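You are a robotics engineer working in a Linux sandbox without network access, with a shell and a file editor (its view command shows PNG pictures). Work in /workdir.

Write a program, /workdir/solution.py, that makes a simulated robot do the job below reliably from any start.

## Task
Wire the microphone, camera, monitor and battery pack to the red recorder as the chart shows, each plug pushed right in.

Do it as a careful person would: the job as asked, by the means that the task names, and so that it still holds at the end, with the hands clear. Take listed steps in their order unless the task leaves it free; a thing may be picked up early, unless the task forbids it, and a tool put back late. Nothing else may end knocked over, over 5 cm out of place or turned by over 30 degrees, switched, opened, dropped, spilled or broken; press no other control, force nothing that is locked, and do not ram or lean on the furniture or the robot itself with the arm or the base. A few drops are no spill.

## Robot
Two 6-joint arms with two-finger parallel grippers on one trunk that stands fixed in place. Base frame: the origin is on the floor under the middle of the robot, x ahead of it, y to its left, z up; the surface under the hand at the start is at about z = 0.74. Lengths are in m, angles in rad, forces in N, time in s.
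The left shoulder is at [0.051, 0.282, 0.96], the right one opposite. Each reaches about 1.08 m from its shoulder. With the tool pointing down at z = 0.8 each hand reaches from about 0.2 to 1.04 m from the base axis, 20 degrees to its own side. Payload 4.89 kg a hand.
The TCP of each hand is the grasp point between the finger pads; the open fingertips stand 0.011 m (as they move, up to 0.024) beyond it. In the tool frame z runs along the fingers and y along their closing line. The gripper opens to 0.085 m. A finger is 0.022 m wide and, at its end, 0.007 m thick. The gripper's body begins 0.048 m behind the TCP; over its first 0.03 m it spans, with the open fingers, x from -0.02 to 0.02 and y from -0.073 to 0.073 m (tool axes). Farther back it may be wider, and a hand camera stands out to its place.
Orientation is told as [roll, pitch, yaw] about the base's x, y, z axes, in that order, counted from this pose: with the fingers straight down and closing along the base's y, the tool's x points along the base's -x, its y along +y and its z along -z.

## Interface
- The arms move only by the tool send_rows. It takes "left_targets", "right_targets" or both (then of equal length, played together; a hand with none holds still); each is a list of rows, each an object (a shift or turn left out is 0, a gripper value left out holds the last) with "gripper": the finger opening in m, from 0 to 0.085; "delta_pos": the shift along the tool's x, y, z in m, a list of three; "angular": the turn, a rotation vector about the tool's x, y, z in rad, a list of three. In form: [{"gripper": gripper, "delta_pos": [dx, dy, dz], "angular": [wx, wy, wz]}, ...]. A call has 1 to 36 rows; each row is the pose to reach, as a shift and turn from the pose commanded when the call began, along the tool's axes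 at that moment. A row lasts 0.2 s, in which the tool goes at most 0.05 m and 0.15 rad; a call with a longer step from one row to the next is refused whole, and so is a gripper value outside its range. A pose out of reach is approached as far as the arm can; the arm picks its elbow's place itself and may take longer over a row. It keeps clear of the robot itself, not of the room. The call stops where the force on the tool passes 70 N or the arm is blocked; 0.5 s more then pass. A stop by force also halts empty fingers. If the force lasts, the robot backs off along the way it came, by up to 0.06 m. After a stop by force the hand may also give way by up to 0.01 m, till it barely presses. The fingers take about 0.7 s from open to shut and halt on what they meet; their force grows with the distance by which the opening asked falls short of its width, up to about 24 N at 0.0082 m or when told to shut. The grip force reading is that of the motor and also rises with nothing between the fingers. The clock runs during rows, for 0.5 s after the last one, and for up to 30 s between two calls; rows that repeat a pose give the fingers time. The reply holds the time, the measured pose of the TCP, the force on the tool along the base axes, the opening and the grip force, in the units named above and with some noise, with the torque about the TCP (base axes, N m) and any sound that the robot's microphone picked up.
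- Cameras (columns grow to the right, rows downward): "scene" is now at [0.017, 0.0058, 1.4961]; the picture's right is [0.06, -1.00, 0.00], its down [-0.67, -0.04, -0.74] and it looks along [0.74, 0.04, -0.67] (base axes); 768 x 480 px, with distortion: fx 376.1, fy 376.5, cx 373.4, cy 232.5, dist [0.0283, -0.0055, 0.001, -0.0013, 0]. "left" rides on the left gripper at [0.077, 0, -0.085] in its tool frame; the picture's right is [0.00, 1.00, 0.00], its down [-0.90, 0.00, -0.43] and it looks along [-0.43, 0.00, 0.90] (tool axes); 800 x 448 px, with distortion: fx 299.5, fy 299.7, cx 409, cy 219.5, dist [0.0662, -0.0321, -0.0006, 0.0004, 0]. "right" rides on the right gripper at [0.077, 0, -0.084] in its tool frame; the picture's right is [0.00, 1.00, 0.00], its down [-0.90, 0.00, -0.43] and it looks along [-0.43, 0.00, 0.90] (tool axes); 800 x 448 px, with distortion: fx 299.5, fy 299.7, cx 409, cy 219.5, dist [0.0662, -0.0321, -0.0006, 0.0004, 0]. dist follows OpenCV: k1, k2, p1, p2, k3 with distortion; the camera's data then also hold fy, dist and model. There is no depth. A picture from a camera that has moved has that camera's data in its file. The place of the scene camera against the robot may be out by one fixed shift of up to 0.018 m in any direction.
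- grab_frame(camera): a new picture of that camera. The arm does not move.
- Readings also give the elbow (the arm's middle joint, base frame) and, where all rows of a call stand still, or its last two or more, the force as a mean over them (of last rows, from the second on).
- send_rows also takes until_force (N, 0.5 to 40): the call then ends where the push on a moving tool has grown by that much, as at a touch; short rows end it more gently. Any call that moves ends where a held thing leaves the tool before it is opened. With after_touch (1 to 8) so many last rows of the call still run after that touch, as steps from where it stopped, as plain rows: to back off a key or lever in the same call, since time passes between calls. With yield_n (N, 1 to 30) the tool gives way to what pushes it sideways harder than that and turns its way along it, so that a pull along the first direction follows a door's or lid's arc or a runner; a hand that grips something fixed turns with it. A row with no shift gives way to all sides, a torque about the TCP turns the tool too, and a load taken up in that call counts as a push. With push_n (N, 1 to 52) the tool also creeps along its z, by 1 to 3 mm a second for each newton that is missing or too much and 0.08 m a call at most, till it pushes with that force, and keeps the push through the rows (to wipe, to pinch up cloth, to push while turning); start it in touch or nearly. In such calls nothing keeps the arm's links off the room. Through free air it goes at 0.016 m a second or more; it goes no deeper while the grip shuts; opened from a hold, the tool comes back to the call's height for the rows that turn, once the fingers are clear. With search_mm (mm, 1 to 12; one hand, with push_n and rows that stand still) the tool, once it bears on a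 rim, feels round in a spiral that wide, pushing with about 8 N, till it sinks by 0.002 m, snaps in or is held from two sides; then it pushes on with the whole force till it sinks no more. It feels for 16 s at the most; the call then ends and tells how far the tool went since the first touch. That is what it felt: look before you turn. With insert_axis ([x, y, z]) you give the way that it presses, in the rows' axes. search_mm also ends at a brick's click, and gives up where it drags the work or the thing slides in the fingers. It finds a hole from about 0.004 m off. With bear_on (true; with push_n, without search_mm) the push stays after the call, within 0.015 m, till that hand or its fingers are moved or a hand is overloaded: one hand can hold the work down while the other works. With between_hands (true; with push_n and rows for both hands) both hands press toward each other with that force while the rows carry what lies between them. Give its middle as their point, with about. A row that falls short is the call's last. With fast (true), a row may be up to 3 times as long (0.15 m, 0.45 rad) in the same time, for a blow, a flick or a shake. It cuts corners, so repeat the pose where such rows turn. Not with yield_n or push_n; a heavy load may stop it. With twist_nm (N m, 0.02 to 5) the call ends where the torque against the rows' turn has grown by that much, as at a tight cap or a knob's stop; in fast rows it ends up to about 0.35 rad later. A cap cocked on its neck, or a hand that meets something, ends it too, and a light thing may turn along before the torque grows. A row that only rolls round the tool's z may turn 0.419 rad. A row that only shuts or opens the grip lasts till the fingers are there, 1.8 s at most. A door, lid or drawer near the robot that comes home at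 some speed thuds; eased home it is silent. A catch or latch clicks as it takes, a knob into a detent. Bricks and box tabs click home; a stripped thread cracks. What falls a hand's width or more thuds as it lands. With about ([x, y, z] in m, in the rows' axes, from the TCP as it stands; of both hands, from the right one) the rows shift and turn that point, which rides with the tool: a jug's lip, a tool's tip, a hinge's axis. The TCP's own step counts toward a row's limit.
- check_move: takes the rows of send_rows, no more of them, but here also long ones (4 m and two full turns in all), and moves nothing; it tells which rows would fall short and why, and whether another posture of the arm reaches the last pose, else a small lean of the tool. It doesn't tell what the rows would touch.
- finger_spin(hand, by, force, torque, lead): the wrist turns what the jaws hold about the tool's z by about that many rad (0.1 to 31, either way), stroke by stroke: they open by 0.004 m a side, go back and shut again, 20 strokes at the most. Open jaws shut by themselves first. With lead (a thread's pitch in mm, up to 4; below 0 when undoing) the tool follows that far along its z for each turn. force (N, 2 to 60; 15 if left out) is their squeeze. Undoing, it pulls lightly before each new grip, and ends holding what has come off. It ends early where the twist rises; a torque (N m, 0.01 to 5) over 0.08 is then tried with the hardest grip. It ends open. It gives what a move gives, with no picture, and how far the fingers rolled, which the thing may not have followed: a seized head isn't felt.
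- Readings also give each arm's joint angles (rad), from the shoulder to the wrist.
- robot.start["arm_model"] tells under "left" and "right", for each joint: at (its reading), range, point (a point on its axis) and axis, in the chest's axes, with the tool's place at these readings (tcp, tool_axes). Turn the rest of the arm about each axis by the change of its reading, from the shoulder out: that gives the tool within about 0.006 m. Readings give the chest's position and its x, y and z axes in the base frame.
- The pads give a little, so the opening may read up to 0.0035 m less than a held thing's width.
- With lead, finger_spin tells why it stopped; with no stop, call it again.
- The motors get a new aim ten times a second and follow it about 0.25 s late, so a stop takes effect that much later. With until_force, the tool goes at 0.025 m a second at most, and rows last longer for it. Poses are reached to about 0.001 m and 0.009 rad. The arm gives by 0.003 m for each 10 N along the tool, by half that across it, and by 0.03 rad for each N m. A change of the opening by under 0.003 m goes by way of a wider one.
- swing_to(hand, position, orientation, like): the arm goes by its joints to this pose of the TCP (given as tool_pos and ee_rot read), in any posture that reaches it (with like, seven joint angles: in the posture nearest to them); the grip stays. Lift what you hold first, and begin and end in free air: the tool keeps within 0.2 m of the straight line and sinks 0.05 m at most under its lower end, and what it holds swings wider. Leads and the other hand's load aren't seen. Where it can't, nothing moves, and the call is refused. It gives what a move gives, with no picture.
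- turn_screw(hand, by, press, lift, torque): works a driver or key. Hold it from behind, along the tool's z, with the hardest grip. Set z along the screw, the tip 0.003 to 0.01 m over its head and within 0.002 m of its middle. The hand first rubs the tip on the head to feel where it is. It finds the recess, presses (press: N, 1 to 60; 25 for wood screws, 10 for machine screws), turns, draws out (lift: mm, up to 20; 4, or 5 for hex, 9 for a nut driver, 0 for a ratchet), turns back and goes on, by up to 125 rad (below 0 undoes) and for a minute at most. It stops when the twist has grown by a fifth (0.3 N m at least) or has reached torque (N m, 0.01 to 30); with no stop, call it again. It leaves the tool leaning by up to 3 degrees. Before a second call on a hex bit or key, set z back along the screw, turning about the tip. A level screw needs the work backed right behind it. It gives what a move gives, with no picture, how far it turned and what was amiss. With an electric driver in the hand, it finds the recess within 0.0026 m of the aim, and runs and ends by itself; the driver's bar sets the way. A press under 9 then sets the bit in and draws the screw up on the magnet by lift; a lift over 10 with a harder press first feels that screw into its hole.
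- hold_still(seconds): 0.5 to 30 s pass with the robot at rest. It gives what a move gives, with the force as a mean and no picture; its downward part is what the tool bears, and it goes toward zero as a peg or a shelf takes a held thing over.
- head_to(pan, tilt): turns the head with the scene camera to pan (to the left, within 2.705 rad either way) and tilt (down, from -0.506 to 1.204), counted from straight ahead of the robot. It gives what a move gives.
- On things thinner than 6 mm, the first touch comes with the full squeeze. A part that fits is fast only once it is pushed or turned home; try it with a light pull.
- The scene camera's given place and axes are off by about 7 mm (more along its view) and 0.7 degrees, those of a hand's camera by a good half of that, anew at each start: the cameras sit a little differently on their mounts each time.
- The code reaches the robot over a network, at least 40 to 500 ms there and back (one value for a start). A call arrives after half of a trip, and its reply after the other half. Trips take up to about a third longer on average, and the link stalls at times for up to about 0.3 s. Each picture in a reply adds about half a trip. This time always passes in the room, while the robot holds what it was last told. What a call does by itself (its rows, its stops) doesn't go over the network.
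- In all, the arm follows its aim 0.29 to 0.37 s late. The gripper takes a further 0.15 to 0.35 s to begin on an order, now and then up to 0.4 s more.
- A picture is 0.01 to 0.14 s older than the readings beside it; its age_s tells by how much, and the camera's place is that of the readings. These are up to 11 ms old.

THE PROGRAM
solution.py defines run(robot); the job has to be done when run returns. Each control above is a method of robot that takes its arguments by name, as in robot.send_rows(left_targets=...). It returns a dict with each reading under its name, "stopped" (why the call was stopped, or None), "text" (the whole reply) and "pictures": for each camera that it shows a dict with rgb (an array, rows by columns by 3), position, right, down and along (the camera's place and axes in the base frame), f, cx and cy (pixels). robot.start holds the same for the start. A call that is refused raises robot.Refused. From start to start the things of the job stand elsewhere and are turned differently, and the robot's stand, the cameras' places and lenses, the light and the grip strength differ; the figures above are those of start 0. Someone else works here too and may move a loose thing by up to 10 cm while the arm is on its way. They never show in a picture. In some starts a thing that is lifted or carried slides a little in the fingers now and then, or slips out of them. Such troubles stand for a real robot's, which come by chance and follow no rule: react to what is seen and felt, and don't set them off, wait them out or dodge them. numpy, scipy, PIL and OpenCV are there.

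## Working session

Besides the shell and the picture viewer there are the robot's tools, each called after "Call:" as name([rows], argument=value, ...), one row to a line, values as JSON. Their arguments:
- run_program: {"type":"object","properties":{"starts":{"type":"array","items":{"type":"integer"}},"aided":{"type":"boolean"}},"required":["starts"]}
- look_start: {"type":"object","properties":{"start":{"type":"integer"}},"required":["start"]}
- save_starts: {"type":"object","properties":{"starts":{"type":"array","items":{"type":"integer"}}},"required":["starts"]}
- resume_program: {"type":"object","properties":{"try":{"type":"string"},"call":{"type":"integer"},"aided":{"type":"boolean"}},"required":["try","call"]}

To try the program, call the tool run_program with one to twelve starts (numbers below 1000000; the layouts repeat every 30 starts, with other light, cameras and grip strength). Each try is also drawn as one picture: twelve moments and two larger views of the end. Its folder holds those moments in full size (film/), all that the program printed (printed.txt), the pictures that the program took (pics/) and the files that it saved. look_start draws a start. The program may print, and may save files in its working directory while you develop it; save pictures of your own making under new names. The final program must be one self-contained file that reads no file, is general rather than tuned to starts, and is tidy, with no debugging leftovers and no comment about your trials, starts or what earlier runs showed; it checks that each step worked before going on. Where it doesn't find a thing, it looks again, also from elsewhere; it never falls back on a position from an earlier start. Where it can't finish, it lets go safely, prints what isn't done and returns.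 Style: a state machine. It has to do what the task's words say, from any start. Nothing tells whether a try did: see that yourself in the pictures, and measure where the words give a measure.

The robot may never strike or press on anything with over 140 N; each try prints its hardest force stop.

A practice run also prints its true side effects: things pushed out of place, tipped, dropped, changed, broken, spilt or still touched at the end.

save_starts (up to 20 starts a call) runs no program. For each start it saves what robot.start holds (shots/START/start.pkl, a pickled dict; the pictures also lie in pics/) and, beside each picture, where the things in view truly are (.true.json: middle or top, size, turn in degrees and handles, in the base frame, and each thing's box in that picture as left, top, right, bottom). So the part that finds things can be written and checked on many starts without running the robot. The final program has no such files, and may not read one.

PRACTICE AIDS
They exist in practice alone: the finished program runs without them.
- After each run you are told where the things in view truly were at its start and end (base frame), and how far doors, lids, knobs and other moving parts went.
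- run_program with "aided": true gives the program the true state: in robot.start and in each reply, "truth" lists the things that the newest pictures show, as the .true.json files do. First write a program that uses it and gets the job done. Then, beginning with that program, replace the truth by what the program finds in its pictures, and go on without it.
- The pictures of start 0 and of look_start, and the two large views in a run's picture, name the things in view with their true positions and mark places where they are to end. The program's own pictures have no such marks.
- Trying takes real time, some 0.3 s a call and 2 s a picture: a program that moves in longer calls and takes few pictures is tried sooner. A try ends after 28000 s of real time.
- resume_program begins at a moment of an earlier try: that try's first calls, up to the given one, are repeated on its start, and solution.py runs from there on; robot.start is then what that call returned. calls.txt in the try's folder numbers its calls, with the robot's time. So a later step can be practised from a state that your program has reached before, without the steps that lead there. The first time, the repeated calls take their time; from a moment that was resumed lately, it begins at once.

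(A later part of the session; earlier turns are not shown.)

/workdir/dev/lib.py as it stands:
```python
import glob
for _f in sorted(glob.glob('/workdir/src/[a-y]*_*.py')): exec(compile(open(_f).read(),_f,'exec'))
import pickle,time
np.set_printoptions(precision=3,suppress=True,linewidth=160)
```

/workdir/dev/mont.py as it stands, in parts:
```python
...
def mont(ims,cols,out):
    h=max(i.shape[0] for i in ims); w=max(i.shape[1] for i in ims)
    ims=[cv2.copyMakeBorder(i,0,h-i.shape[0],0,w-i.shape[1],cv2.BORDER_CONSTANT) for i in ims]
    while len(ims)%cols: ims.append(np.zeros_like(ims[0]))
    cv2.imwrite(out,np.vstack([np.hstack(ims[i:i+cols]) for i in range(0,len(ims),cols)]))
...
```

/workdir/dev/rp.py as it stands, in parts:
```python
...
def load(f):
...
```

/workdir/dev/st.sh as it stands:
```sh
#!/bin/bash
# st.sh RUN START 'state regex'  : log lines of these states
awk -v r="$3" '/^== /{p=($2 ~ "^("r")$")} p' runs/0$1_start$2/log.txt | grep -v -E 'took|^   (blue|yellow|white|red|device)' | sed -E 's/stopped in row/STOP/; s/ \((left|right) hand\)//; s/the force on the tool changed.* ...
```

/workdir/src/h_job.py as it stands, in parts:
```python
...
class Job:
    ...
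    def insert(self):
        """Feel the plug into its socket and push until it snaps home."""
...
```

```bash
cd /workdir; for s in 92 102 103 106 119 116 115 101 107 96; do echo "#### $s"; dev/st.sh 26 $s 'hold_chart|draw_out' | awk '/^[0-9]/{printf "%s ", $0; print ""; next} {print}' | sed -E 's/^[0-9]+ //; s/ n[0-9]+//; s/ w[0-9]+ $//' | paste -sd'|' | cut -c1-1100; done
```

```text
#### 92
== hold_chart (call 27)|l p[928 -106 821.] F[0 -0 -0] T0.02 w000  |l until=6 p[954 -121 791] F[-1. 0 2.] T0.02 w000 STOP 2:  |== draw_out (call 29)|r p[989 -371 767] F[0 -0 -0] T0.04 w127  |r p[933 -363 767] F[8 1 0] T0.29 w131  |r p[916 -356 780] F[9 -0 -5] T0.29 w131  |r p[895 -335 784] F[4 0 -3] T0.15 w131  |r p[877 -314 785] F[4 0 -2] T0.13 w131  |r p[863 -294 790] F[5 -0 -2] T0.12 w131  |r p[849 -273 796] F[4 -0 -3] T0.07 w131  |r p[837 -254 799] F[5 -0 -1] T0.10 w131  |r p[812 -243 818] F[5 1 -2] T0.07 w131  |r p[787 -233 834] F[6 0 -3] T0.12 w131  |r p[761 -230 844] F[14 3. -6] T0.13 w131  |r p[732 -226 855] F[8 1 -4] T0.28 w131  |r p[706 -223 866.] F[-1 -0 -1] T0.14 w004  |TROUBLE the red plug is not in the fingers
#### 102
== hold_chart (call 35)|r p[937 -0 832] F[0 -0 0] T0.04 w001  |r until=6 p[953 5 802] F[0 0. 0.] T0.05 w001 STOP 2:  |== draw_out (call 37)|l p[986 340 769] F[-1. 0 0] T0.02 w134  |l p[928 229 771] F[-0 0 -0] T0.03 w134  |l p[918 223 784] F[-0 -0 -0] T0.02 w134  |l p[899 200 784] F[0 -0 -0] T0.00 w134  |l p[880 184 788] F[0 0 -0] T0.04 w130  |l p[869 164 791] F[-0 0 0] T0.02 w130  |l p[855 144 798] F[0 -0 0] T0.04 w130  |l p[842 123 801] F[2 2 -1] T0.17 w130  |l p[817 116 819] F[6 5 -3] T0.27 w130  |l p[787 103 839] F[0 0 -0] T0.04 w130  |l p[765 101. 848] F[0. 0 -0] T0.05 w130  |l p[740 98. 858] F[0 -1 0] T0.04 w130  |l p[711. 96 867] F[0. 0 -1] T0.03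 w130  |l p[678 92 869] F[0. -0 -1] T0.05 w130  |l p[644 89 876] F[-0 0 -0] T0.04 w130  |l p[612 84 878] F[-0 0 -0] T0.04 w130  |l p[582 85 878] F[-0 -1 -1.] T0.03 w130  |l p[550 85 883] F[-1 0 0] T0.02 w130  |l p[520 87 885] F[-0 0 -0] T0.05 w130  |l p[492 86 884] F[-1 -0 -0] T0.01 w130  |l p[461 85 887] F[0 -0 -0] T0.03 w130  |TROUBLE the red lead is still caught
#### 103
== hold_chart (call 34)|l p[1026 107 822.] F[-0 0 0.] T0.03 w002  |l until=6 p[1052 105 792] F[-0 -0 0] T0.03 w002 STOP 2:  |== draw_out (call 36)|r p[1048 -275 770] F[0. -2 0] T0.04 w140  |r p[1020. -267 772] F[1 1 0] T0.12 w138  |r p[1006 -262 785] F[2 0 -2.] T0.02 w129  |r p[985 -241 785] F[3 -1 -2] T0.18 w129  |r p[967. -217 790] F[2 0 -2] T0.09 w136  |r p[951 -198 793] F[4 0 -2] T0.09 w136  |r p[939 -177 798] F[0. 0 -0] T0.02 w136  |r p[926 -160 803] F[-0 -0 0] T0.09 w136  |r p[899 -148 821.] F[0. 0. 0.] T0.05 w136  |r p[877 -138 838] F[0 -1 -0] T0.04 w136  |r p[847 -136 848.] F[0 0 0] T0.03 w134  |r p[823 -131 854] F[0. -0 0] T0.02 w134  |r p[795 -128 869] F[0 -0 -0] T0.02 w134  |r p[763 -125 872] F[-0 0 0] T0.03 w134  |r p[729 -121. 874.] F[1. 0 0] T0.03 w134  |r p[696 -118 877.] F[0 -0 -0] T0.02 w134  |r p[665 -117 880] F[0. 0 -0] T0.01 w134  |r p[636 -118 882] F[-0 0 -1] T0.02 w134  |l until=4 p[1010 117 837] F[0 -0 -0] T0.03 w002  |l p[582 358 1031.] F[0 0 -0] T0.04 w002  
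#### 106
== hold_chart (call 27)|l p[942 -24 827] F[-0 -0 1] T0.03 w000  |l until=6 p[958 -37 799] F[0 0 0.] T0.04 w000 STOP 2:  |== draw_out (call 29)|r p[977 -276 767] F[-0 -0 0] T0.04 w130  |r p[935 -260 769] F[2 0 0] T0.15 w130  |r p[919 -255 780] F[3 0 -2] T0.14 w130  |r p[900 -236 782] F[8 -2 -3] T0.34 w130  |r p[880 -213 786] F[4 0. -3] T0.12 w130  |r p[866 -193 789] F[5 -1 -2] T0.10 w130  |r p[852 -174 797] F[6 -0 -2] T0.06 w130  |r p[839 -154 800] F[5 -1 -2] T0.16 w130  |r p[816 -144 818] F[4 0 -2] T0.10 w130  |r p[790 -134 833] F[5 1 -2] T0.09 w130  |r p[764 -128 845] F[7 1 -4] T0.11 w130  |r p[737 -126 856] F[10 3 -4] T0.13 w130  |r p[706. -126 866] F[0 0 1.] T0.01 w130  |r p[677 -121 868] F[0 -0 -0] T0.03 w130  |r p[643 -118 872] F[-0 -0 -0] T0.02 w130  |r p[609 -111 877] F[0 -0 0.] T0.03 w130  |r p[580. -114. 875] F[0. -0 0] T0.02 w130  |r p[549 -113 880] F[-0 -0 -0] T0.05 w130  |l until=4 p[931 -22 853] F[0 -0 1] T0.03 w000  |l p[576 359 1030] F[-0 -0 0] T0.02 w000  
#### 119
== hold_chart (call 65)|l p[939. -48 828] F[0 -0 0] T0.03 w002  |l until=6 p[956 -60. 795] F[-1 0. 0] T0.05 w002 STOP 2:  |== draw_out (call 67)|r p[988 -327. 770.] F[0 0 0] T0.02 w129  |r p[929 -276 772] F[-0 -0 0] T0.05 w129  |r p[917 -266 785] F[0. -0 -0] T0.05 w129  |r p[898 -250 787] F[1 -0 -1] T0.08 w129  |r p[883 -230 789] F[8 -3 -3.] T0.21 w134  |r p[869 -214 792.] F[10 -7 -6.] T0.31 w134  |r p[854 -195 799] F[4 -2 -2] T0.11 w134  |r p[846 -176. 804] F[4 -2 -2] T0.14 w134  |r p[821 -167 821.] F[4 -1 -2] T0.08 w134  |r p[796 -156 839] F[4 -0 -2] T0.09 w134  |r p[772 -154 850] F[5 0 -2] T0.09 w134  |r p[745 -149 860] F[-0 -0 -0] T0.06 w134  |r p[721 -146 870.] F[0 -0 -0] T0.02 w134  |r p[685 -144. 873] F[0 0 0] T0.03 w134  |r p[653. -140. 877] F[-0 -0 -0] T0.05 w134  |r p[619 -137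 879] F[-1 0 -0] T0.02 w134  |r p[590 -137 882] F[-0 0 0.] T0.04 w134  |r p[559 -137 883] F[0 0 0] T0.02 w134  |r p[529 -136 886] F[0 0 0] T0.03 w134  |r p[500 -137. 889] F[0 0 -1] T0.03 w134  |l until=4 p[926 -42. 844] F[0 -0 0.] T0.01 w002  |l p[579 359 1031.] F[-0 -0 0] T0.03 w002  
#### 116
== hold_chart (call 57)|r p[1024. -90 819] F[0. -0 0] T0.01 w002  |r until=6 p[1040 -83 801] F[0 0. 0] T0.02 w002 STOP 2:  |== draw_out (call 59)|l p[1042. 253. 771] F[0. -0 0] T0.07 w132  |l p[1022 240. 773.] F[0 0 1.] T0.04 w132  |l p[1007 232 786] F[0 0 0] T0.03 w132  |l p[987 210 787] F[-0 1 -0] T0.06 w132  |l p[968. 189 788] F[0 0 -0] T0.07 w132  |l p[953. 171 792] F[-0 3 -0] T0.05 w132  |l p[941 147 800.] F[-0 0. 0] T0.05 w132  |l p[927 130 803] F[0 0 -0] T0.02 w132  |l p[902 119 821] F[-0 0 -0] T0.02 w132  |l p[877 109 839] F[-0 0 0] T0.04 w127  |l p[850 106 849] F[-0 -0 -0] T0.03 w127  |l p[824 102 858] F[0 0 0] T0.01 w127  |l p[797. 100 869] F[-0 -0 -0] T0.02 w127  |l p[764 95 872] F[0 0. 0] T0.02 w127  |l p[730 93 876] F[0 0 -0] T0.01 w127  |l p[697 88 879] F[-0 -0 -0] T0.03 w127  |l p[667 89 880] F[0. 0 -0] T0.03 w127  |l p[637 89 884] F[0 -0 0] T0.02 w127  |r until=4 p[1000 -97 844] F[-0 0 -0] T0.05 w002  |r p[579 -360 1027] F[-0 0 -0] T0.02 w002  
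#### 115
== hold_chart (call 28)|l p[978 -10 823] F[0 0 0] T0.07 w001  |l until=6 p[998 -18 797.] F[-0 -0 -0] T0.02 w001 STOP 2:  |== draw_out (call 30)|r p[1014 -422 770.] F[-0 0 -0] T0.02 w136  |r p[979 -361 770] F[-0 -0 -0] T0.06 w136  |r p[967 -352 785] F[1 0 -0] T0.07 w136  |r p[948 -332 785] F[-0 0. 0] T0.02 w136  |r p[928 -310 787] F[0 -1 -0] T0.04 w136  |r p[915 -292 793] F[0 -0 -0] T0.02 w136  |r p[905 -275 798] F[1 -2 -1] T0.13 w132  |r p[893 -259 802] F[4 -5 -2] T0.27 w132  |r p[865 -243 820] F[0 0 0] T0.05 w132  |r p[841 -237 836] F[-0 -0 0] T0.03 w132  |r p[816 -233 847] F[0 0 1.] T0.02 w132  |r p[789 -231 858] F[0 -0 0.] T0.05 w132  |r p[762 -227. 868] F[0 0 0] T0.02 w132  |r p[727 -224 870] F[0 -0 -0] T0.04 w132  |r p[693 -221 874] F[-0 -0 -0] T0.04 w132  |r p[663 -218 878] F[-0 0 -0] T0.02 w132  |r p[631 -219 880] F[1. 0 0] T0.05 w132  |r p[602 -219 880] F[-0 -0 -0] T0.03 w126  |r p[571 -220 884] F[0. -0 -1] T0.06 w126  |r p[541 -219 885] F[0 0 -0] T0.02 w126  |r p[512 -219 886] F[-1 0 -0] T0.05 w126  |l until=4 p[962 -5 842] F[0. 0 -1] T0.02 w001  |l p[581 359 1031] F[0 -0 -0
#### 101
== hold_chart (call 120)|r p[1007 -51 821] F[-1. 0 0] T0.05 w000  |r until=6 p[1040 -30 786] F[-1 -1 3.] T0.06 w000 STOP 2:  |== draw_out (call 122)|l p[1044 181 771] F[0 -2 0] T0.10 w134  |l p[1015 189 775] F[16 -7 2.] T0.62 w129  |l p[992 184 781] F[1 -2 -0] T0.06 w129  |l p[975 162 788] F[-0 1 -0] T0.04 w129  |l p[956 142 790] F[0 0 0] T0.02 w129  |l p[945 122 792] F[1 -0 -0] T0.05 w129  |l p[931 103 799] F[0 0 -0] T0.02 w129  |l p[918 83 803.] F[3 0 -1] T0.10 w129  |l p[896 77 818] F[6 -2 -3] T0.12 w129  |l p[870 69 834] F[8 -2 -3] T0.17 w129  |l p[845. 65 844] F[12 -4 -6] T0.22 w129  |l p[824 64 859] F[20 -7 -6] T0.31 w129  |l p[792 62 869] F[0 0 0] T0.04 w001 THUD STOP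 3: the held thing left the tool  |TROUBLE a move was stopped: STOP 3: the held thing left the tool; the commanded pose is now the measured one
#### 107
== hold_chart (call 102)|r p[967 -33 825.] F[-0 0. -0] T0.04 w001  |r until=6 p[990. -22 791] F[0. 0 0] T0.01 w001 STOP 2:  |== draw_out (call 104)|l p[1005 201 769] F[0 -0 -0] T0.05 w134  |l p[975 204 769] F[6 -1 -2] T0.15 w128  |l p[959 201 783] F[18 3 -9.] T0.54 w133  |l p[932 176 788] F[0 0 0] T0.02 w000 STOP 5: the held thing left the tool  |TROUBLE a move was stopped: STOP 5: the held thing left the tool; the commanded pose is now the measured one
#### 96
== hold_chart (call 136)|r p[913 -63 828] F[-0 -0 -0] T0.01 w001  |r until=6 p[931 -53 785] F[-2 0 2] T0.00 w001  |== draw_out (call 138)|l p[944 155 768] F[0 -1 0] T0.03 w128  |l p[905 164. 773] F[0 -1 1.] T0.09 w128  |l p[889 154 785] F[1. -1 -0] T0.03 w131  |l p[869 140. 786] F[2 -0 -0] T0.06 w131  |l p[854 122 785] F[4 -0 -1] T0.09 w129  |l p[842. 104 788] F[9 -0 -4] T0.09 w129  |l p[826 84 795] F[10 2 -2] T0.34 w136  |l p[807 62 803.] F[0 0 -0] T0.01 w132  |l p[786 54 816] F[0 0 0] T0.02 w132  |l p[761 45 835] F[-0 0 -0] T0.04 w132  |l p[734 43 846] F[0 0 -0] T0.01 w132  |l p[707 39 855] F[0 1 -0] T0.03 w132  |l p[682 37. 865] F[5 -2 -1] T0.11 w132  |l p[647 34 868] F[7 -3 -2] T0.17 w132  |l p[611 32 872] F[0 -0 -0] T0.02 w132  |l p[581 31 875.] F[-0 -0 -0] T0.06 w132  |l p[551 30 877] F[0 -0 -0] T0.02 w132  |l p[521. 32 879] F[-0 -0 -1.] T0.04 w132  |l p[489 33 881] F[0 -0 -0] T0.02 w132  |r until=8 p[905 -68 836] F[0 0 0] T0.03 w001  |r p[579 -361 1030] F[0 0 -0] T0.01 w001  
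```

```bash
cd /workdir; ls runs/026_start99/film | head -30; ls runs/026_start99/pics | wc -l; ls runs/026_start99/pics | grep png | sed -n '14,40p' | tr '\n' ' '; cat dev/mont.py; cat dev/rp.py
```

```text
00_0s.png
01_75s.png
02_108s.png
03_155s.png
04_227s.png
05_335s.png
06_469s.png
07_679s.png
08_854s.png
09_1197s.png
10_1432s.png
11_1673s.png
1066
020_left.png 021_right.png 026_left.png 036_right.png 077_left.png 078_right.png 080_left.png 081_right.png 083_left.png 084_right.png 087_left.png 088_right.png 090_left.png 091_right.png 093_left.png 094_right.png 097_left.png 098_right.png 100_left.png 101_right.png 103_left.png 104_right.png 107_left.png 108_right.png 110_left.png 111_right.png 113_left.png import cv2,sys,numpy as np
def mont(ims,cols,out):
    h=max(i.shape[0] for i in ims); w=max(i.shape[1] for i in ims)
    ims=[cv2.copyMakeBorder(i,0,h-i.shape[0],0,w-i.shape[1],cv2.BORDER_CONSTANT) for i in ims]
    while len(ims)%cols: ims.append(np.zeros_like(ims[0]))
    cv2.imwrite(out,np.vstack([np.hstack(ims[i:i+cols]) for i in range(0,len(ims),cols)]))
if __name__=='__main__':
    ims=[]
    for f in sys.argv[3:]:
        im=cv2.imread(f); cv2.putText(im,f.split('/')[-1],(5,20),0,0.6,(0,255,0),1); ims.append(im)
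    mont(ims,int(sys.argv[2]),sys.argv[1])
# after lib.py: replay of saved states
import glob,sys,re; sys.path.insert(0,'/workdir/dev')
from mont import mont
_ALL=[s for p in WIRING.values() for s in p]; RELIEF=0.01; _src=open('/workdir/dev/dbg.py').read(); exec(_src[_src.index('def _plain'):_src.index('class _Robot')])
class _R: pass
def load(f):
    d=pickle.load(open(f,'rb')); b,a=_unplain(d['before']),_unplain(d['after']); V=[]
    for cam,p,rd,tr in d['pics']:
        p=dict(p); p['rgb']=cv2.imdecode(p['rgb'],1); ro=_R(); ro.start=rd; A=Arms(ro); balls=[]
        for h in HANDS:
            c,rad,_=arm_balls(h,stack([A.pose(h)]),hand_balls(A.opening(h)) if h!=cam else np.zeros((0,4))); balls.append(np.column_stack([c[0],rad]))
        v=View(cam,p,A.pose(cam),A.opening(cam),np.concatenate(balls)); v.truth=tr or []; v.reading=rd
        V.append(v.calibrate(a['mounts'][cam]) if a['mounts'] else v)
    return b,a,V
def bgr(v,g=0.75): return np.ascontiguousarray((255*(v.raw/255.)**g).astype(np.uint8)[...,::-1])
def wire(img,v,plug,kind,col=(0,255,0),k=1,o=(0,0)):
    c=np.array(list(itertools.product((-1,1),repeat=3)))*[THICK/2,kind.width/2,BODY/2]
    q=(v.project(plug.points(c))[0]+0.5-o)*k-0.5
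    for i,j in itertools.combinations(range(8),2):
        if bin(i^j).count('1')==1: cv2.line(img,tuple(np.int32(q[i]*16)),tuple(np.int32(q[j]*16)),col,1,cv2.LINE_AA,4)
    t=(v.project(plug.points([(0,0,BODY/2),(0,0,BODY/2+kind.tip)]))[0]+0.5-o)*k-0.5
    cv2.line(img,tuple(np.int32(t[0]*16)),tuple(np.int32(t[1]*16)),col,1,cv2.LINE_AA,4)
def txt(img,s): cv2.putText(img,s,(3,13),0,0.42,(0,0,0),3); cv2.putText(img,s,(3,13),0,0.42,(255,255,255),1); return img
```

```bash
cd /workdir; python3 - <<'EOF'
import cv2,numpy as np,sys
sys.path.insert(0,'dev'); from mont import mont
d='runs/026_start99/'
ims=[]
for f in ['pics/026_left.png','pics/036_right.png','pics/077_left.png','pics/080_left.png','pics/083_left.png','pics/090_left.png']:
    im=cv2.imread(d+f); im=(255*(im/255.)**0.7).astype(np.uint8); ims.append(im)
mont(ims,2,'view/a.png')
ims=[]
for f in ['02_108s','03_155s','07_679s','09_1197s']:
    im=cv2.imread(d+'film/'+f+'.png'); print(im.shape); h,w=im.shape[:2]; im=im[int(h*.15):int(h*.7),int(w*.3):int(w*.85)]; im=cv2.resize(im,None,fx=750/im.shape[1],fy=750/im.shape[1],interpolation=cv2.INTER_CUBIC); ims.append((255*(im/255.)**0.7).astype(np.uint8))
mont(ims,2,'view/b.png')
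EOF
```

```text
(400, 640, 3)
(400, 640, 3)
(400, 640, 3)
(400, 640, 3)
```

View /workdir/view/a.png

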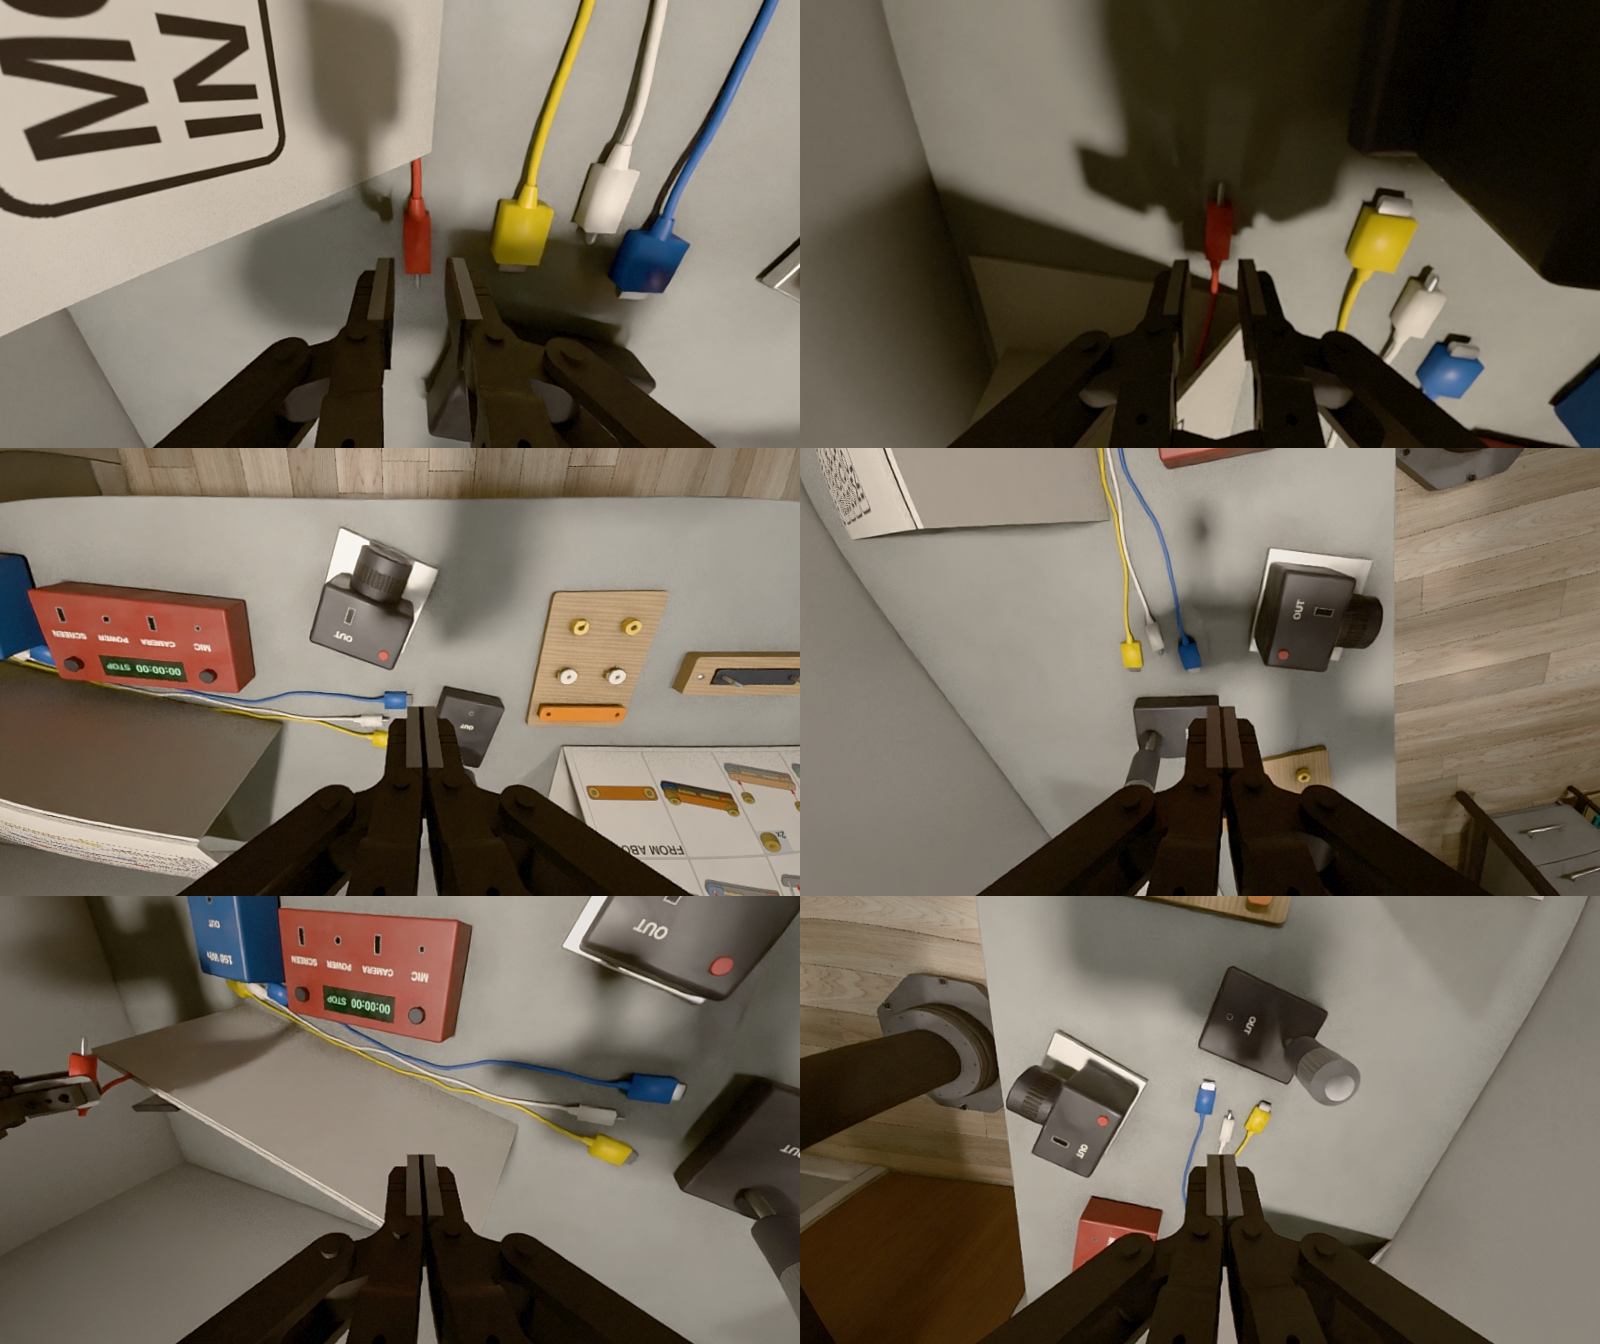

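```bash
cd /workdir; ls dev | tr '\n' ' '; echo; ls runs | awk -F_ '{a[$1]=a[$1]" "$2} END{for(k in a) print k,a[k]}' | sed 's/start//g' | sort | tail -14; ls -d src_* ; for f in runs/02[1-4]_start*/printed.txt; do echo "-- $f"; head -c 260 $f; done | cut -c1-200 | head -90
```

```text
base.py bench.py blk.py bres.py c1.py c2.py c3.py c4.py c5.py cal.py cal6.pkl chart0.py chart1.py cl.py cp.py cv.py d1.py d2.py d3.py d3s.py d4.py data.py dbg.py dbg_old.py ed.py ex.py f1.py fa.py fake.py fp.py gw.py h1.py h2.py h3.py h4.py h5.py hl.py ins.py kin0.py lg.sh lib.py lk.py mk.sh mkall.py mkcal.py mkscene.py mktruth.py mkx.sh mont.py o3.py ortho.py ortho2.py p1.py pl.py pl2.py pl3.py pl4.py prof.py pv.py rp.py seat.py show.sh show2.py sm.sh sn.py src_old st.sh sv.py t1.py t2.py t3.py t4.py t5.py t6.py t7.py tab.py tab.txt tk.py tv.py tv0.py v1.py v2.py v3.py v4.py v5.py vis.py wc.py why.py wt.py wt2.py wv.py x1.py x2.py x3.py x4.py x5.py x6.py x7.py xbase.py 
013  51 52 53 54 55 56 57 58 59
014  12 16 17 19 23 27
015  0 29 4 6 8
016  17 19 29 6 8 9
017  11 13 17 19 2 9
018  17 2 9
019  11 16 17 2 23 9
020  0 1 20 22 3 5
021  3
022  0
023  3
024  0
025  60 62 63 64 66 67 68 69 70 72 77 89
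026  101 102 103 106 107 115 116 119 92 96 98 99
src_025
-- runs/021_start3/printed.txt
push22 [ 0.  -0.5 -0.5] [-4.6 -0.4 18.3] 0.0212 None None
wiggle [ 0.3  0.7 -2.8] [-5.2 -0.3 22.1] 0.0212 None None
push34 [ 0.2  0.6 -4.8] [-7.2  1.  30.4] 0.0207 None None
-- runs/022_start0/printed.txt
push22 [ 0.9  0.7 -0.7] [-3.7 -0.  19.6] 0.021 None None
wiggle [ 1.8  1.  -2.9] [ 1.3  0.8 20.8] 0.021 None None
push34 [  2.5   4.3 -17.4] [ 0.4  8.  23.1] 0.0213 None None
-- runs/023_start3/printed.txt
z [-0.05  0.74 -0.67] y [-1.   -0.07  0.  ] ['stopped', 'text', 'clock', 'chest position', 'chest axes', 'head pan, tilt', 'heard', 'truth', 'pictures', 'arm_model']
start [0. 0. 0.] [-0.  -1.   7.7] T [-0.09 -0.1  -0.05] 0.0212 snap None stopped in row 5 (rig-- runs/024_start0/printed.txt
z [ 0.09  0.7  -0.71] y [-0.99  0.14  0.  ] ['stopped', 'text', 'clock', 'chest position', 'chest axes', 'head pan, tilt', 'truth', 'pictures', 'arm_model']
start [0. 0. 0.] [ 0.5 -0.1  7.8] T [-0.17  0.22  0.03] 0.0212 None None None [0.706, -0.012, 0.81] 11 
```

```bash
cd /workdir; for f in runs/01[4-8]_start*/printed.txt; do echo "-- $f $(wc -l < $f)"; done | tr '\n' ' '; echo; for i in 3 4 5; do echo "## x$i"; grep -vE "^\s*$" dev/x$i.py | cut -c1-190 | head -32; done; for f in runs/014_start19 runs/016_start9 runs/016_start19; do echo "-- $f"; cut -c1-130 $f/printed.txt | head -16; done
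```

```text
-- runs/014_start12/printed.txt 15 -- runs/014_start16/printed.txt 16 -- runs/014_start17/printed.txt 7 -- runs/014_start19/printed.txt 16 -- runs/014_start23/printed.txt 15 -- runs/014_start27/printed.txt 15 -- runs/015_start0/printed.txt 13 -- runs/015_start29/printed.txt 13 -- runs/015_start4/printed.txt 13 -- runs/015_start6/printed.txt 18 -- runs/015_start8/printed.txt 18 -- runs/016_start17/printed.txt 21 -- runs/016_start19/printed.txt 11 -- runs/016_start29/printed.txt 12 -- runs/016_start6/printed.txt 12 -- runs/016_start8/printed.txt 11 -- runs/016_start9/printed.txt 15 -- runs/017_start11/printed.txt 11 -- runs/017_start13/printed.txt 15 -- runs/017_start17/printed.txt 20 -- runs/017_start19/printed.txt 22 -- runs/017_start2/printed.txt 13 -- runs/017_start9/printed.txt 18 -- runs/018_start17/printed.txt 5 -- runs/018_start2/printed.txt 5 -- runs/018_start9/printed.txt 5 
## x3
PLAN={6:[('blueR','recorder',[(0.69,-0.315,0.765),(0.80,-0.28,0.77),(0.86,-0.20,0.80),(0.87,-0.05,0.88),(0.85,0.08,0.97)])],
      29:[('blueR','recorder',[(0.735,-0.17,0.765),(0.83,-0.17,0.77),(0.89,-0.08,0.80),(0.88,0.05,0.88),(0.83,0.15,0.98)])],
      8:[('blueR','battery',[(0.83,-0.385,0.765),(0.91,-0.37,0.78),(0.95,-0.28,0.81),(0.93,-0.15,0.9)])],
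      17:[('redL','short',0),('redR','long',0)],19:[('redL','short',0),('redR','long',0)],9:[('redR','short',0),('redL','long',0)]}
def reachable(h,tip,R):
    base=ARM_BASE*mirror(h); d=unit((np.asarray(tip)-base)*[1,1,0])
    Rs=turn(np.cross(d,UP),np.radians(np.arange(0,60,3.)))@R; P=Pose(tip-FINGERTIP*Rs[...,2],Rs)
    return P[np.argmax(Posture(h,P.p,Rs[...,2]).room>0.012)]
def run(robot):
    A=XA(robot); s=layout_of(robot); t=TRUTH[s]
    dev,ch,room,table,chart=true_boxes(t)
    for ph,(name,what,way) in enumerate(PLAN[s]):
        h='right' if name[-1]=='R' else 'left'; o=OTHER[h]; kind=LEADS[name[:-1]]; sg=SIDE[h]
        obs=lambda k:Obstacles(dev+ch+room+[table],A.other(k))
        if ph==0: A.follow({k:straight_path(A.pose(k),tilted(k,[0.58,0.36,1.03],0,0,0)) for k in HANDS},0.0)
        plug=true_plug(t,name)
        if ph:
            c=[x for x in A.snap('scene','mid')['truth'] if x['name']=='red plug' and sg*(x['centre'][1]-chart.p[1])>0]; print('other plug',[(x['centre'],x['yaw']) for x in c])
            if c: plug=true_plug({name:(*c[0]['centre'],(c[0]['yaw']+90)%180-90)},name)
        G,g,op=xgrasps(plug,kind,range(50,131,10),range(-20,21,10),(-20,-15,-10,-5,0,5,10,15,20))
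        c,r,rm=arm_balls(h,G,hand_balls(op)); gap=Obstacles(dev+ch+room).clearance(c,r)
        cost=np.abs(g[:,0]-90)/20+np.abs(g[:,1])/5+np.abs(g[:,2])/3+100*(rm<0.006)+100*(gap<0.002)+3*np.exp(-gap/0.01)
        k=np.argmin(cost); G=G[k]; print(s,'grasp',g[k],gap[k].round(3),rm[k].round(3))
        pre=G.shifted(-0.03*G.R[:,2]); A.go(h,pre,hand_balls(op),obs(h),op)
        A.line_exactly(h,G.shifted(-0.006*G.R[:,2])); A.line(h,G,until_force=4)
        if g[k,2]: A.grip(h,kind.width+0.004); A.line(h,G.shifted(-0.004*UP),until_force=3)
        print('w',A.grip(h,0))
        if isinstance(way,list): pt=np.array([*t[what][:2],TABLE+FACE[what]]); z=-UP; axis=-UP
        else:
            pt=chart_panel(chart).points([[sg*0.05,0.05,0]])[0]; z=unit([np.sin(0.45),0,-np.cos(0.45)]); axis=z; x0,y0=chart.p[:2]
            if what=='short': way=[plug.p+[-0.02,0,0.012],(x0-0.05,y0+sg*0.235,0.765),(x0-0.085,y0+sg*0.19,0.775)]
            else: way=[plug.p+[-0.02,0,0.012],(x0-0.06,y0+sg*0.24,0.77),(x0-0.20,y0+sg*0.15,0.85),(x0-0.42,y0-sg*0.05,0.92),(x0-0.47,y0-sg*0.12,0.94)]
## x4
BOTH={6,9,11,17,19,21,23,24,26}
INSIDE={2:'right',12:'left',13:'right',14:'right',16:'right',25:'right',27:'right',29:'right'}
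def reachable(h,tip,R,least=0):
    base=ARM_BASE*mirror(h); d=unit((np.asarray(tip)-base)*[1,1,0])
    Rs=turn(np.cross(d,UP),np.radians(np.arange(least,66,3.)))@R; P=Pose(tip-FINGERTIP*Rs[...,2],Rs)
    return P[np.argmax(np.minimum(Posture(h,P.p,Rs[...,2]).room,0.012))]
def run(robot):
    A=XA(robot); s=layout_of(robot); t=TRUTH[s]; kind=LEADS['red']
    dev,ch,room,table,chart=true_boxes(t); x0,y0=chart.p[:2]
    obs=lambda k:Obstacles(dev+ch+room+[table],A.other(k))
    A.follow({k:straight_path(A.pose(k),tilted(k,[0.58,0.36,1.03],0,0,0)) for k in HANDS},0.0)
    def reds(n):
        r=A.snap('scene',n); print(n,[(np.round((np.array(x['centre'])-[x0,y0,.74])*1000).tolist()) for x in r['truth'] if x['name']=='red plug'])
    def take(h):
        plug=true_plug(t,'red'+h[0].upper())
        G,g,op=xgrasps(plug,kind,range(60,121,10),range(-20,21,10),range(-30,31,5))
        c,r,rm=arm_balls(h,G,hand_balls(op)); gap=Obstacles(dev+ch+room).clearance(c,r)
        cost=np.abs(g[:,0]-90)/20+np.abs(g[:,1])/5+np.abs(g[:,2])/3+100*(rm<0.006)+100*(gap<0.002)+3*np.exp(-gap/0.01)+g[:,3]
        k=np.argmin(cost); G=G[k]
        pre=G.shifted(-0.03*G.R[:,2]); A.go(h,pre,hand_balls(op),obs(h),op)
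        A.line_exactly(h,G.shifted(-0.006*G.R[:,2])); A.line(h,G,until_force=4)
        if g[k,2]: A.grip(h,kind.width+0.004); A.line(h,G.shifted(-0.006*UP),until_force=3)
        print(s,h,'grasp',g[k],gap[k].round(3),rm[k].round(3),'w',A.grip(h,0))
        A.line(h,A.pose(h).shifted(0.005*UP))
        return frame(-UP,G.R[:,0])
    tip=lambda h:A.pose(h).p+FINGERTIP*A.pose(h).R[:,2]
    def pull(h,goal,step=0.04):
        p0=A.pose(h); m=int(np.ceil(np.linalg.norm(goal.p-p0.p)/step)); path=straight_path(p0,goal); o=OTHER[h]
        for i in range(1,m+1):
            st=A.line(h,path[int(40*i/m)],pace=0.35)
            print('  ',((tip(h)-[x0,y0,.74])*1000).round(),'F',A.force(h).round(),'o',A.force(o).round(),round(A.opening(h)*1000),round(A.opening(o)*1000),'STOP' if st else '')
            if np.linalg.norm(A.force(h))>24 or A.opening(h)<0.005: return False
## x5
def run(robot):
    A=XA(robot); s=layout_of(robot); t=TRUTH[s]
    dev,ch,room,table,chart=true_boxes(t); x0,y0=chart.p[:2]
    obs=lambda k:Obstacles(dev+ch+room+[table],A.other(k))
    A.follow({k:straight_path(A.pose(k),tilted(k,[0.58,0.36,1.03],0,0,0)) for k in HANDS},0.0)
    a,b='right','left'
    pt=chart_panel(chart).points([[0.03,0.05,0]])[0]; z=unit([np.sin(0.8),0.15,-np.cos(0.8)])
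    hold=Pose(pt-FINGERTIP*z,frame(z,-LEFT))
    A.go(a,hold.shifted(-0.04*z),hand_balls(0),obs(a),0.0)
    A.line(a,hold.shifted(0.02*AHEAD),until_force=8); print('touch',A.pose(a).p-hold.p,A.force(a))
    z=unit([0.6,-0.35,-0.6]); look=Pose(np.array([x0-0.07,y0+0.15,0.81]),frame(z,-UP)@turn(UP,0.0))
    best=None
    for zz in ([0.6,-0.3,-0.6],[0.5,-0.3,-0.7],[0.4,-0.3,-0.8]):
      for dz in (0.80,0.82,0.84,0.86):
        P=Pose(np.array([x0-0.04,y0+0.12,dz]),frame(unit(zz),-UP)); c,r,rm=arm_balls(b,stack([P]),hand_balls(0.085)); g=obs(b).clearance(c,r)[0]
        if g>0.012 and rm[0]>0.005 and (best is None or P.points([[0.077,0,-0.085]])[0,2]<best[0]): best=(P.points([[0.077,0,-0.085]])[0,2],P)
    print('cam z',best[0]); A.go(b,best[1],hand_balls(0.085),obs(b),0.085); A.snap(b,'a0')
    R=A.pose(a).R; ax=(R.T@AHEAD).tolist()
    A.send({a:[{}]*5},push_n=16,insert_axis=ax); print('press',A.pose(a).p-hold.p,A.force(a))
    for i in range(2):
        A.send({a:[{'delta_pos':(R.T@UP*0.002*(k+1)).tolist()} for k in range(6)]+[{'delta_pos':(R.T@UP*0.012).tolist()}]*2},push_n=16,insert_axis=ax,bear_on=True); print('up',A.pose(a).p-ho
        A.snap(b,f'a{i+1}')
    A.snap('scene','s')
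-- runs/014_start19
19 grasp [90.  0. -5.  1.] 0.012 0.01
w 0.0133
press stopped in row 2 (right hand): the force on the tool changed by as much as was asked; the commanded pose now lies on the row
0 [0.933 0.191 0.782] F [ 4.2 -2.  -2.2] hold [-9.2  0.2  5. ] 0.0133 None
0 [0.913 0.191 0.792] F [ 4.2 -1.5 -2.3] hold [-7.4  1.2  2.7] 0.0133 stopped in row 1 (left hand): 
1 [0.873 0.17  0.808] F [ 3.9 -2.4 -2.1] hold [-13.5   6.6   5.6] 0.0133 None
1 [0.836 0.146 0.826] F [0.3 0.1 0.6] hold [-0.3  0.3  0.4] 0.0133 None
1 [0.798 0.123 0.837] F [0.7 0.3 0.1] hold [-1.   0.2  0.4] 0.0133 None
1 [0.759 0.102 0.856] F [ 3.7 -3.6 -2.1] hold [-3.2  1.7  1.5] 0.0133 None
1 [0.721 0.079 0.869] F [ 9.7 -3.9 -3.4] hold [-10.6   4.9   5.6] 0.0133 None
2 [0.691 0.056 0.87 ] F [ 6.9 -4.  -3.8] hold [-9.1  4.1  5.4] 0.0133 None
2 [0.654 0.028 0.87 ] F [ 7.2 -2.9 -2.9] hold [-7.   3.6  3.7] 0.0133 None
2 [0.622 0.    0.869] F [ 4.7 -2.  -2.2] hold [-4.2  2.1  2. ] 0.0133 None
2 [ 0.591 -0.024  0.87 ] F [ 9.3 -2.5 -3.1] hold [-8.6  2.   3.9] 0.0133 None
2 [ 0.555 -0.05   0.87 ] F [ 9.8 -0.8 -2.1] hold [-12.7   0.6   5.5] 0.0133 None
2 [ 0.523 -0.08   0.871] F [20.6 -0.3 -3.9] hold [-16.2   1.8   9.7] 0.0133 None
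-- runs/016_start9
9 grasp [90.  0.  5.  1.] 0.022 0.018
w 0.013
press [ 0.007 -0.001 -0.012] [-3.28  0.13  4.8 ] [-6.76 -0.14  9.2 ]
0 [ 0.952 -0.262  0.781] F [ 3.  6. -3.] hold [-7.  0.  9.] 0.013 
1 [ 0.917 -0.254  0.786] F [ 3. -1. -1.] hold [-13.   1.  10.] 0.013 
1 [ 0.886 -0.241  0.787] F [11. -1. -6.] hold [-32.   7.  16.] 0.013 
2 [ 0.849 -0.194  0.8  ] F [ 0. -0.  0.] hold [-4.  0.  6.] 0.013 
other plug [([0.968, 0.223, 0.747], -4.0)]
9 grasp [100.   0.  -5.   0.] 0.003 0.021
w 0.0132
press [ 0.008  0.001 -0.016] [-12.56  -2.44  10.54] [-19.35  -4.2   16.47]
0 [0.951 0.225 0.777] F [ 20.  -3. -13.] hold [-42.  -9.  26.] 0.0132 
1 [0.937 0.228 0.779] F [ 5. -0. -4.] hold [-9. -1.  2.] 0.0132 STOP
1 [0.912 0.231 0.787] F [ 6. -0. -1.] hold [-3. -1.  3.] 0.0132 STOP
2 [0.879 0.218 0.804] F [ 3. -3.  1.] hold [-6. -2.  3.] 0.0132 STOP
-- runs/016_start19
19 grasp [90.  0. -5.  1.] 0.012 0.01
w 0.0132
press [ 0.004 -0.001 -0.003] [-6.57 -1.02  8.01] [-12.23  -2.01  13.67]
0 [0.944 0.19  0.78 ] F [ 9. -5. -4.] hold [-15.  -1.  14.] 0.0126 
1 [0.893 0.173 0.792] F [ 1.  0. -0.] hold [-27.   1.   5.] 0.0132 
2 [0.863 0.125 0.797] F [ 0.  1. -0.] hold [-26.   0.   6.] 0.0129 
other plug [([1.05, -0.285, 0.765], -22.0)]
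19 grasp [130.   0.   5.   0.] -0.003 0.008
w 0.0
press [ 0.002 -0.001 -0.005] [-14.82   5.28  10.65] [-19.73   6.85  14.78]
0 [ 1.023 -0.297  0.794] F [ 0. -1.  1.] hold [-20.   6.  14.] 0.0 
```

```bash
cd /workdir; for f in runs/014_start17 runs/014_start23 runs/015_start4 runs/018_start17 runs/018_start9 runs/019_start9 runs/019_start17; do echo "-- $f"; cut -c1-120 $f/printed.txt | head -9; done; grep -n "length\|thread\|axial" dev/x[1-7].py | head; sed -n 1,40p dev/x6.py | cut -c1-200; ls runs/018_start9 runs/018_start9/pics; cat shots/9/*scene*.true.json 2>/dev/null | python3 -c "
import json,sys
for t in json.load(sys.stdin):
    if 'chart' in t['name'] or 'red' in t['name']: print(t)" 2>/dev/null | cut -c1-400; ls shots/9 shots/9/pics
```

```text
-- runs/014_start17
17 grasp [ 90.   0. -15.   1.] 0.038 0.009
w 0.0141
press stopped in row 1 (right hand): the force on the tool changed by as much as was asked; the commanded pose now lies 
0 [1.003 0.229 0.775] F [ 0.3 -2.7 -2.1] hold [-2.1  1.2  3.4] 0.0141 None
0 [0.999 0.259 0.78 ] F [ 3.1 -6.6 -2.7] hold [-2.8  2.3  1.6] 0.0141 None
1 [0.969 0.256 0.816] F [ 0.8  0.4 -2.2] hold [-5.3  2.4  3.8] 0.0137 None
1 [0.968 0.257 0.818] F [ 0.4 -0.4 -0.5] hold [-1.   0.7  0.6] 0.0001 stopped in row 1 (left hand): 
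-- runs/014_start23
23 grasp [90.  0.  5.  1.] 0.03 0.016
w 0.013
press None [ 0.006  0.001 -0.012] [-2.21  0.24  2.75]
0 [ 0.95  -0.309  0.782] F [ 2.2  3.6 -2.8] hold [-5.9 -3.3  3. ] 0.0126 None
0 [ 0.92  -0.31   0.799] F [ 6.6  6.5 -3.4] hold [-16.2  -1.8   9.2] 0.0126 None
1 [ 0.882 -0.288  0.817] F [ 9.6  4.3 -4.5] hold [-21.2   2.2  11.1] 0.0133 None
1 [ 0.84  -0.266  0.835] F [10.8  4.2 -5. ] hold [-22.6   2.2  11.4] 0.0133 None
1 [ 0.798 -0.245  0.853] F [-0.8 -1.  -0.8] hold [-9.2 -1.5  5.1] 0.0133 None
1 [ 0.76  -0.219  0.872] F [-0.1 -0.5 -0. ] hold [-8.1 -1.9  5.1] 0.0133 None
-- runs/015_start4
4 grasp [60.  0.  0.  0.] 0.015 0.086
w 0.0128
0 [0.002 0.002 0.03 ] F [-0.3 -0.5 -3.4] 0.0128 None
[([0.734, -0.329, 0.771], -96.0, 0), ([0.783, -0.012, 0.767], -92.0, 0)]
1 [0.    0.016 0.06 ] F [ 0.3 -0.  -3.2] 0.0128 None
1 [0.001 0.035 0.088] F [ 0.5  0.9 -3.4] 0.0128 None
1 [0.001 0.05  0.118] F [ 1.   1.  -3.2] 0.0128 None
[([0.734, -0.329, 0.771], -96.0, 0), ([0.783, -0.012, 0.767], -92.0, 0)]
2 [-0.001  0.075  0.138] F [ 0.4 -0.3 -2.8] 0.0128 None
-- runs/018_start17
touch [ 0.011 -0.     0.007] [-1.7  0.1  2.7]
cam z 0.7992742552441721
press [ 0.01  -0.001  0.006] [-13.8   -2.38   2.39]
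up [ 0.014 -0.001  0.018] [-12.52  -1.48   2.73]
up [ 0.019 -0.001  0.03 ] [-11.31  -1.04   1.99]
-- runs/018_start9
touch [ 0.017 -0.     0.003] [-0.9  0.   0.4]
cam z 0.8160274154713312
press [ 0.018 -0.     0.004] [-13.74  -2.27   2.06]
up [ 0.022 -0.     0.016] [-13.71  -1.53   2.71]
up [0.026 0.    0.027] [-11.95  -1.07   2.37]
-- runs/019_start9
9 left grasp [80.  0.  0.  0.] 0.006 0.012 w [0.0128]
9 right grasp [100.   0.   5.   0.] 0.014 0.021 w [0.0129]
   [  12. -254.    6.] F [8. 4. 2.] o [-1.  0. -0.] 13 13 
   [ -14. -248.    8.] F [7. 2. 7.] o [ 0. -0.  0.] 13 13 
   [ -36. -228.    3.] F [ 4. -6. 10.] o [1. 0. 0.] 13 13 
   [ -41. -197.    3.] F [  1. -10.  10.] o [-0.  2.  1.] 13 13 
   [ -37. -160.    3.] F [ -2. -10.   9.] o [-0.  5. -0.] 13 13 
   [ -37. -140.    3.] F [-0. -6.  1.] o [1. 7. 0.] 13 13 
   [ -35. -117.   14.] F [-1. -2. -0.] o [ 0.  3. -0.] 13 13 
-- runs/019_start17
17 left grasp [ 90.   0. -15.   0.] 0.004 0.009 w [0.0139, 0.0135]
17 right grasp [100.   0.  10.   0.] 0.01 0.004 w [0.0134]
   [   5. -250.    8.] F [9. 2. 6.] o [-0.  1.  0.] 13 14 
   [ -14. -249.    7.] F [5. 2. 6.] o [ 0.  0. -1.] 13 14 
   [ -36. -228.    6.] F [ 5. -4.  8.] o [-0.  0.  0.] 13 14 
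   [ -41. -197.    5.] F [ 2. -8. 10.] o [ 0.  1. -0.] 13 13 
   [ -37. -164.    5.] F [ -1. -16.  14.] o [-0.  7.  0.] 13 13 
   [ -36. -137.    5.] F [-1. -8.  7.] o [0. 5. 1.] 13 13 
   [ -34. -119.    9.] F [-0. -4. -1.] o [1. 4. 1.] 13 13 
BOTH={6,9,11,17,19,21,23,24,26}
INSIDE={2:'right',12:'left',13:'right',14:'right',16:'right',25:'right',27:'right',29:'right'}
def reachable(h,tip,R,least=0):
    base=ARM_BASE*mirror(h); d=unit((np.asarray(tip)-base)*[1,1,0])
    Rs=turn(np.cross(d,UP),np.radians(np.arange(least,66,3.)))@R; P=Pose(tip-FINGERTIP*Rs[...,2],Rs)
    return P[np.argmax(np.minimum(Posture(h,P.p,Rs[...,2]).room,0.012))]
def low(P,z):
    return P.shifted(UP*(TABLE+z+0.002+0.011*abs(P.R[2,0])+0.0135*abs(P.R[2,1])-(P.p+FINGERTIP*P.R[:,2])[2]))
LE=np.radians(np.array(list(itertools.product(range(-48,49,6),range(-48,49,6),range(-90,91,15))),float))
def orient(h,tip,R,obstacles,last,z):
    Rs=Rotation.from_rotvec(LE*[1,1,0]).as_matrix()@turn(UP,LE[:,2])@R
    tips=np.tile([*tip,0.],(len(Rs),1)); tips[:,2]=TABLE+z+0.002+0.011*np.abs(Rs[:,2,0])+0.0135*np.abs(Rs[:,2,1])
    P=Pose(tips-FINGERTIP*Rs[...,2],Rs); c,r,rm=arm_balls(h,P,np.delete(hand_balls(0.013),FINGER_BALLS,0)); gap=obstacles.clearance(c,r)
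    cost=3*np.hypot(LE[:,0],LE[:,1])+np.abs(LE[:,2])+0.5*angle_between(Rs,last.R)+np.exp(np.minimum(-(gap-0.008)/0.006,8))+np.exp(np.minimum(-(rm-0.004)/0.002,8))
    k=np.argmin(cost)
    if gap[k]<0.005 or rm[k]<0.003: print('tight',tip,gap[k],rm[k])
    return P[k]
def run(robot):
    A=XA(robot); s=layout_of(robot); t=TRUTH[s]; kind=LEADS['red']
    dev,ch,room,table,chart=true_boxes(t); x0,y0=chart.p[:2]
    obs=lambda k:Obstacles(dev+ch+room+[table],A.other(k))
    A.follow({k:straight_path(A.pose(k),tilted(k,[0.58,0.36,1.03],0,0,0)) for k in HANDS},0.0)
    def reds(n):
        r=A.snap('scene',n); print(n,[(np.round((np.array(x['centre'])-[x0,y0,.74])*1000).tolist()) for x in r['truth'] if x['name']=='red plug'])
    def take(h,pitch=90):
        plug=true_plug(t,'red'+h[0].upper())
        G,g,op=xgrasps(plug,kind,range(60,121,10),range(-20,21,10),range(-30,31,5))
        c,r,rm=arm_balls(h,G,hand_balls(op)); gap=Obstacles(dev+ch+room).clearance(c,r)
        cost=np.abs(g[:,0]-pitch)/20+np.abs(g[:,1])/5+np.abs(g[:,2])/3+100*(rm<0.004)+100*(gap<0.002)+3*np.exp(-gap/0.01)+2*g[:,3]
        k=np.argmin(cost); G=G[k]
        pre=G.shifted(-0.03*G.R[:,2]); A.go(h,pre,hand_balls(op),obs(h),op)
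        A.line_exactly(h,G.shifted(-0.006*G.R[:,2])); A.line(h,G,until_force=4)
        if g[k,2]: A.grip(h,kind.width+0.004); A.line(h,G.shifted(-0.006*UP),until_force=3)
        w=A.grip(h,0); ws=[w]
        for _ in range(2):
            if w<0.0136: break
            A.grip(h,0.0165); A.line(h,A.pose(h).shifted(0.005*G.R[:,2]),until_force=5); w=A.grip(h,0); ws.append(w)
        print(s,h,'grasp',g[k],gap[k].round(3),rm[k].round(3),'w',ws)
        A.line(h,A.pose(h).shifted(0.001*UP))
        return plug.R@turn(LEFT,-np.radians(g[k,0]))@turn(UP,g[k,3]*np.pi)
runs/018_start9:
a0.pkl
a1.pkl
a2.pkl
calls.txt
film
film.png
pics
printed.txt
s.pkl
solution.py

runs/018_start9/pics:
000_left.json
000_left.png
000_right.json
000_right.png
000_scene.json
000_scene.png
007_left.json
007_left.png
010_left.json
010_left.png
013_left.json
013_left.png
014_scene.json
014_scene.png
shots/9:
pics
start.pkl

shots/9/pics:
000_left.json
000_left.png
000_left.true.json
000_right.json
000_right.png
000_right.true.json
000_scene.json
000_scene.png
000_scene.true.json
```

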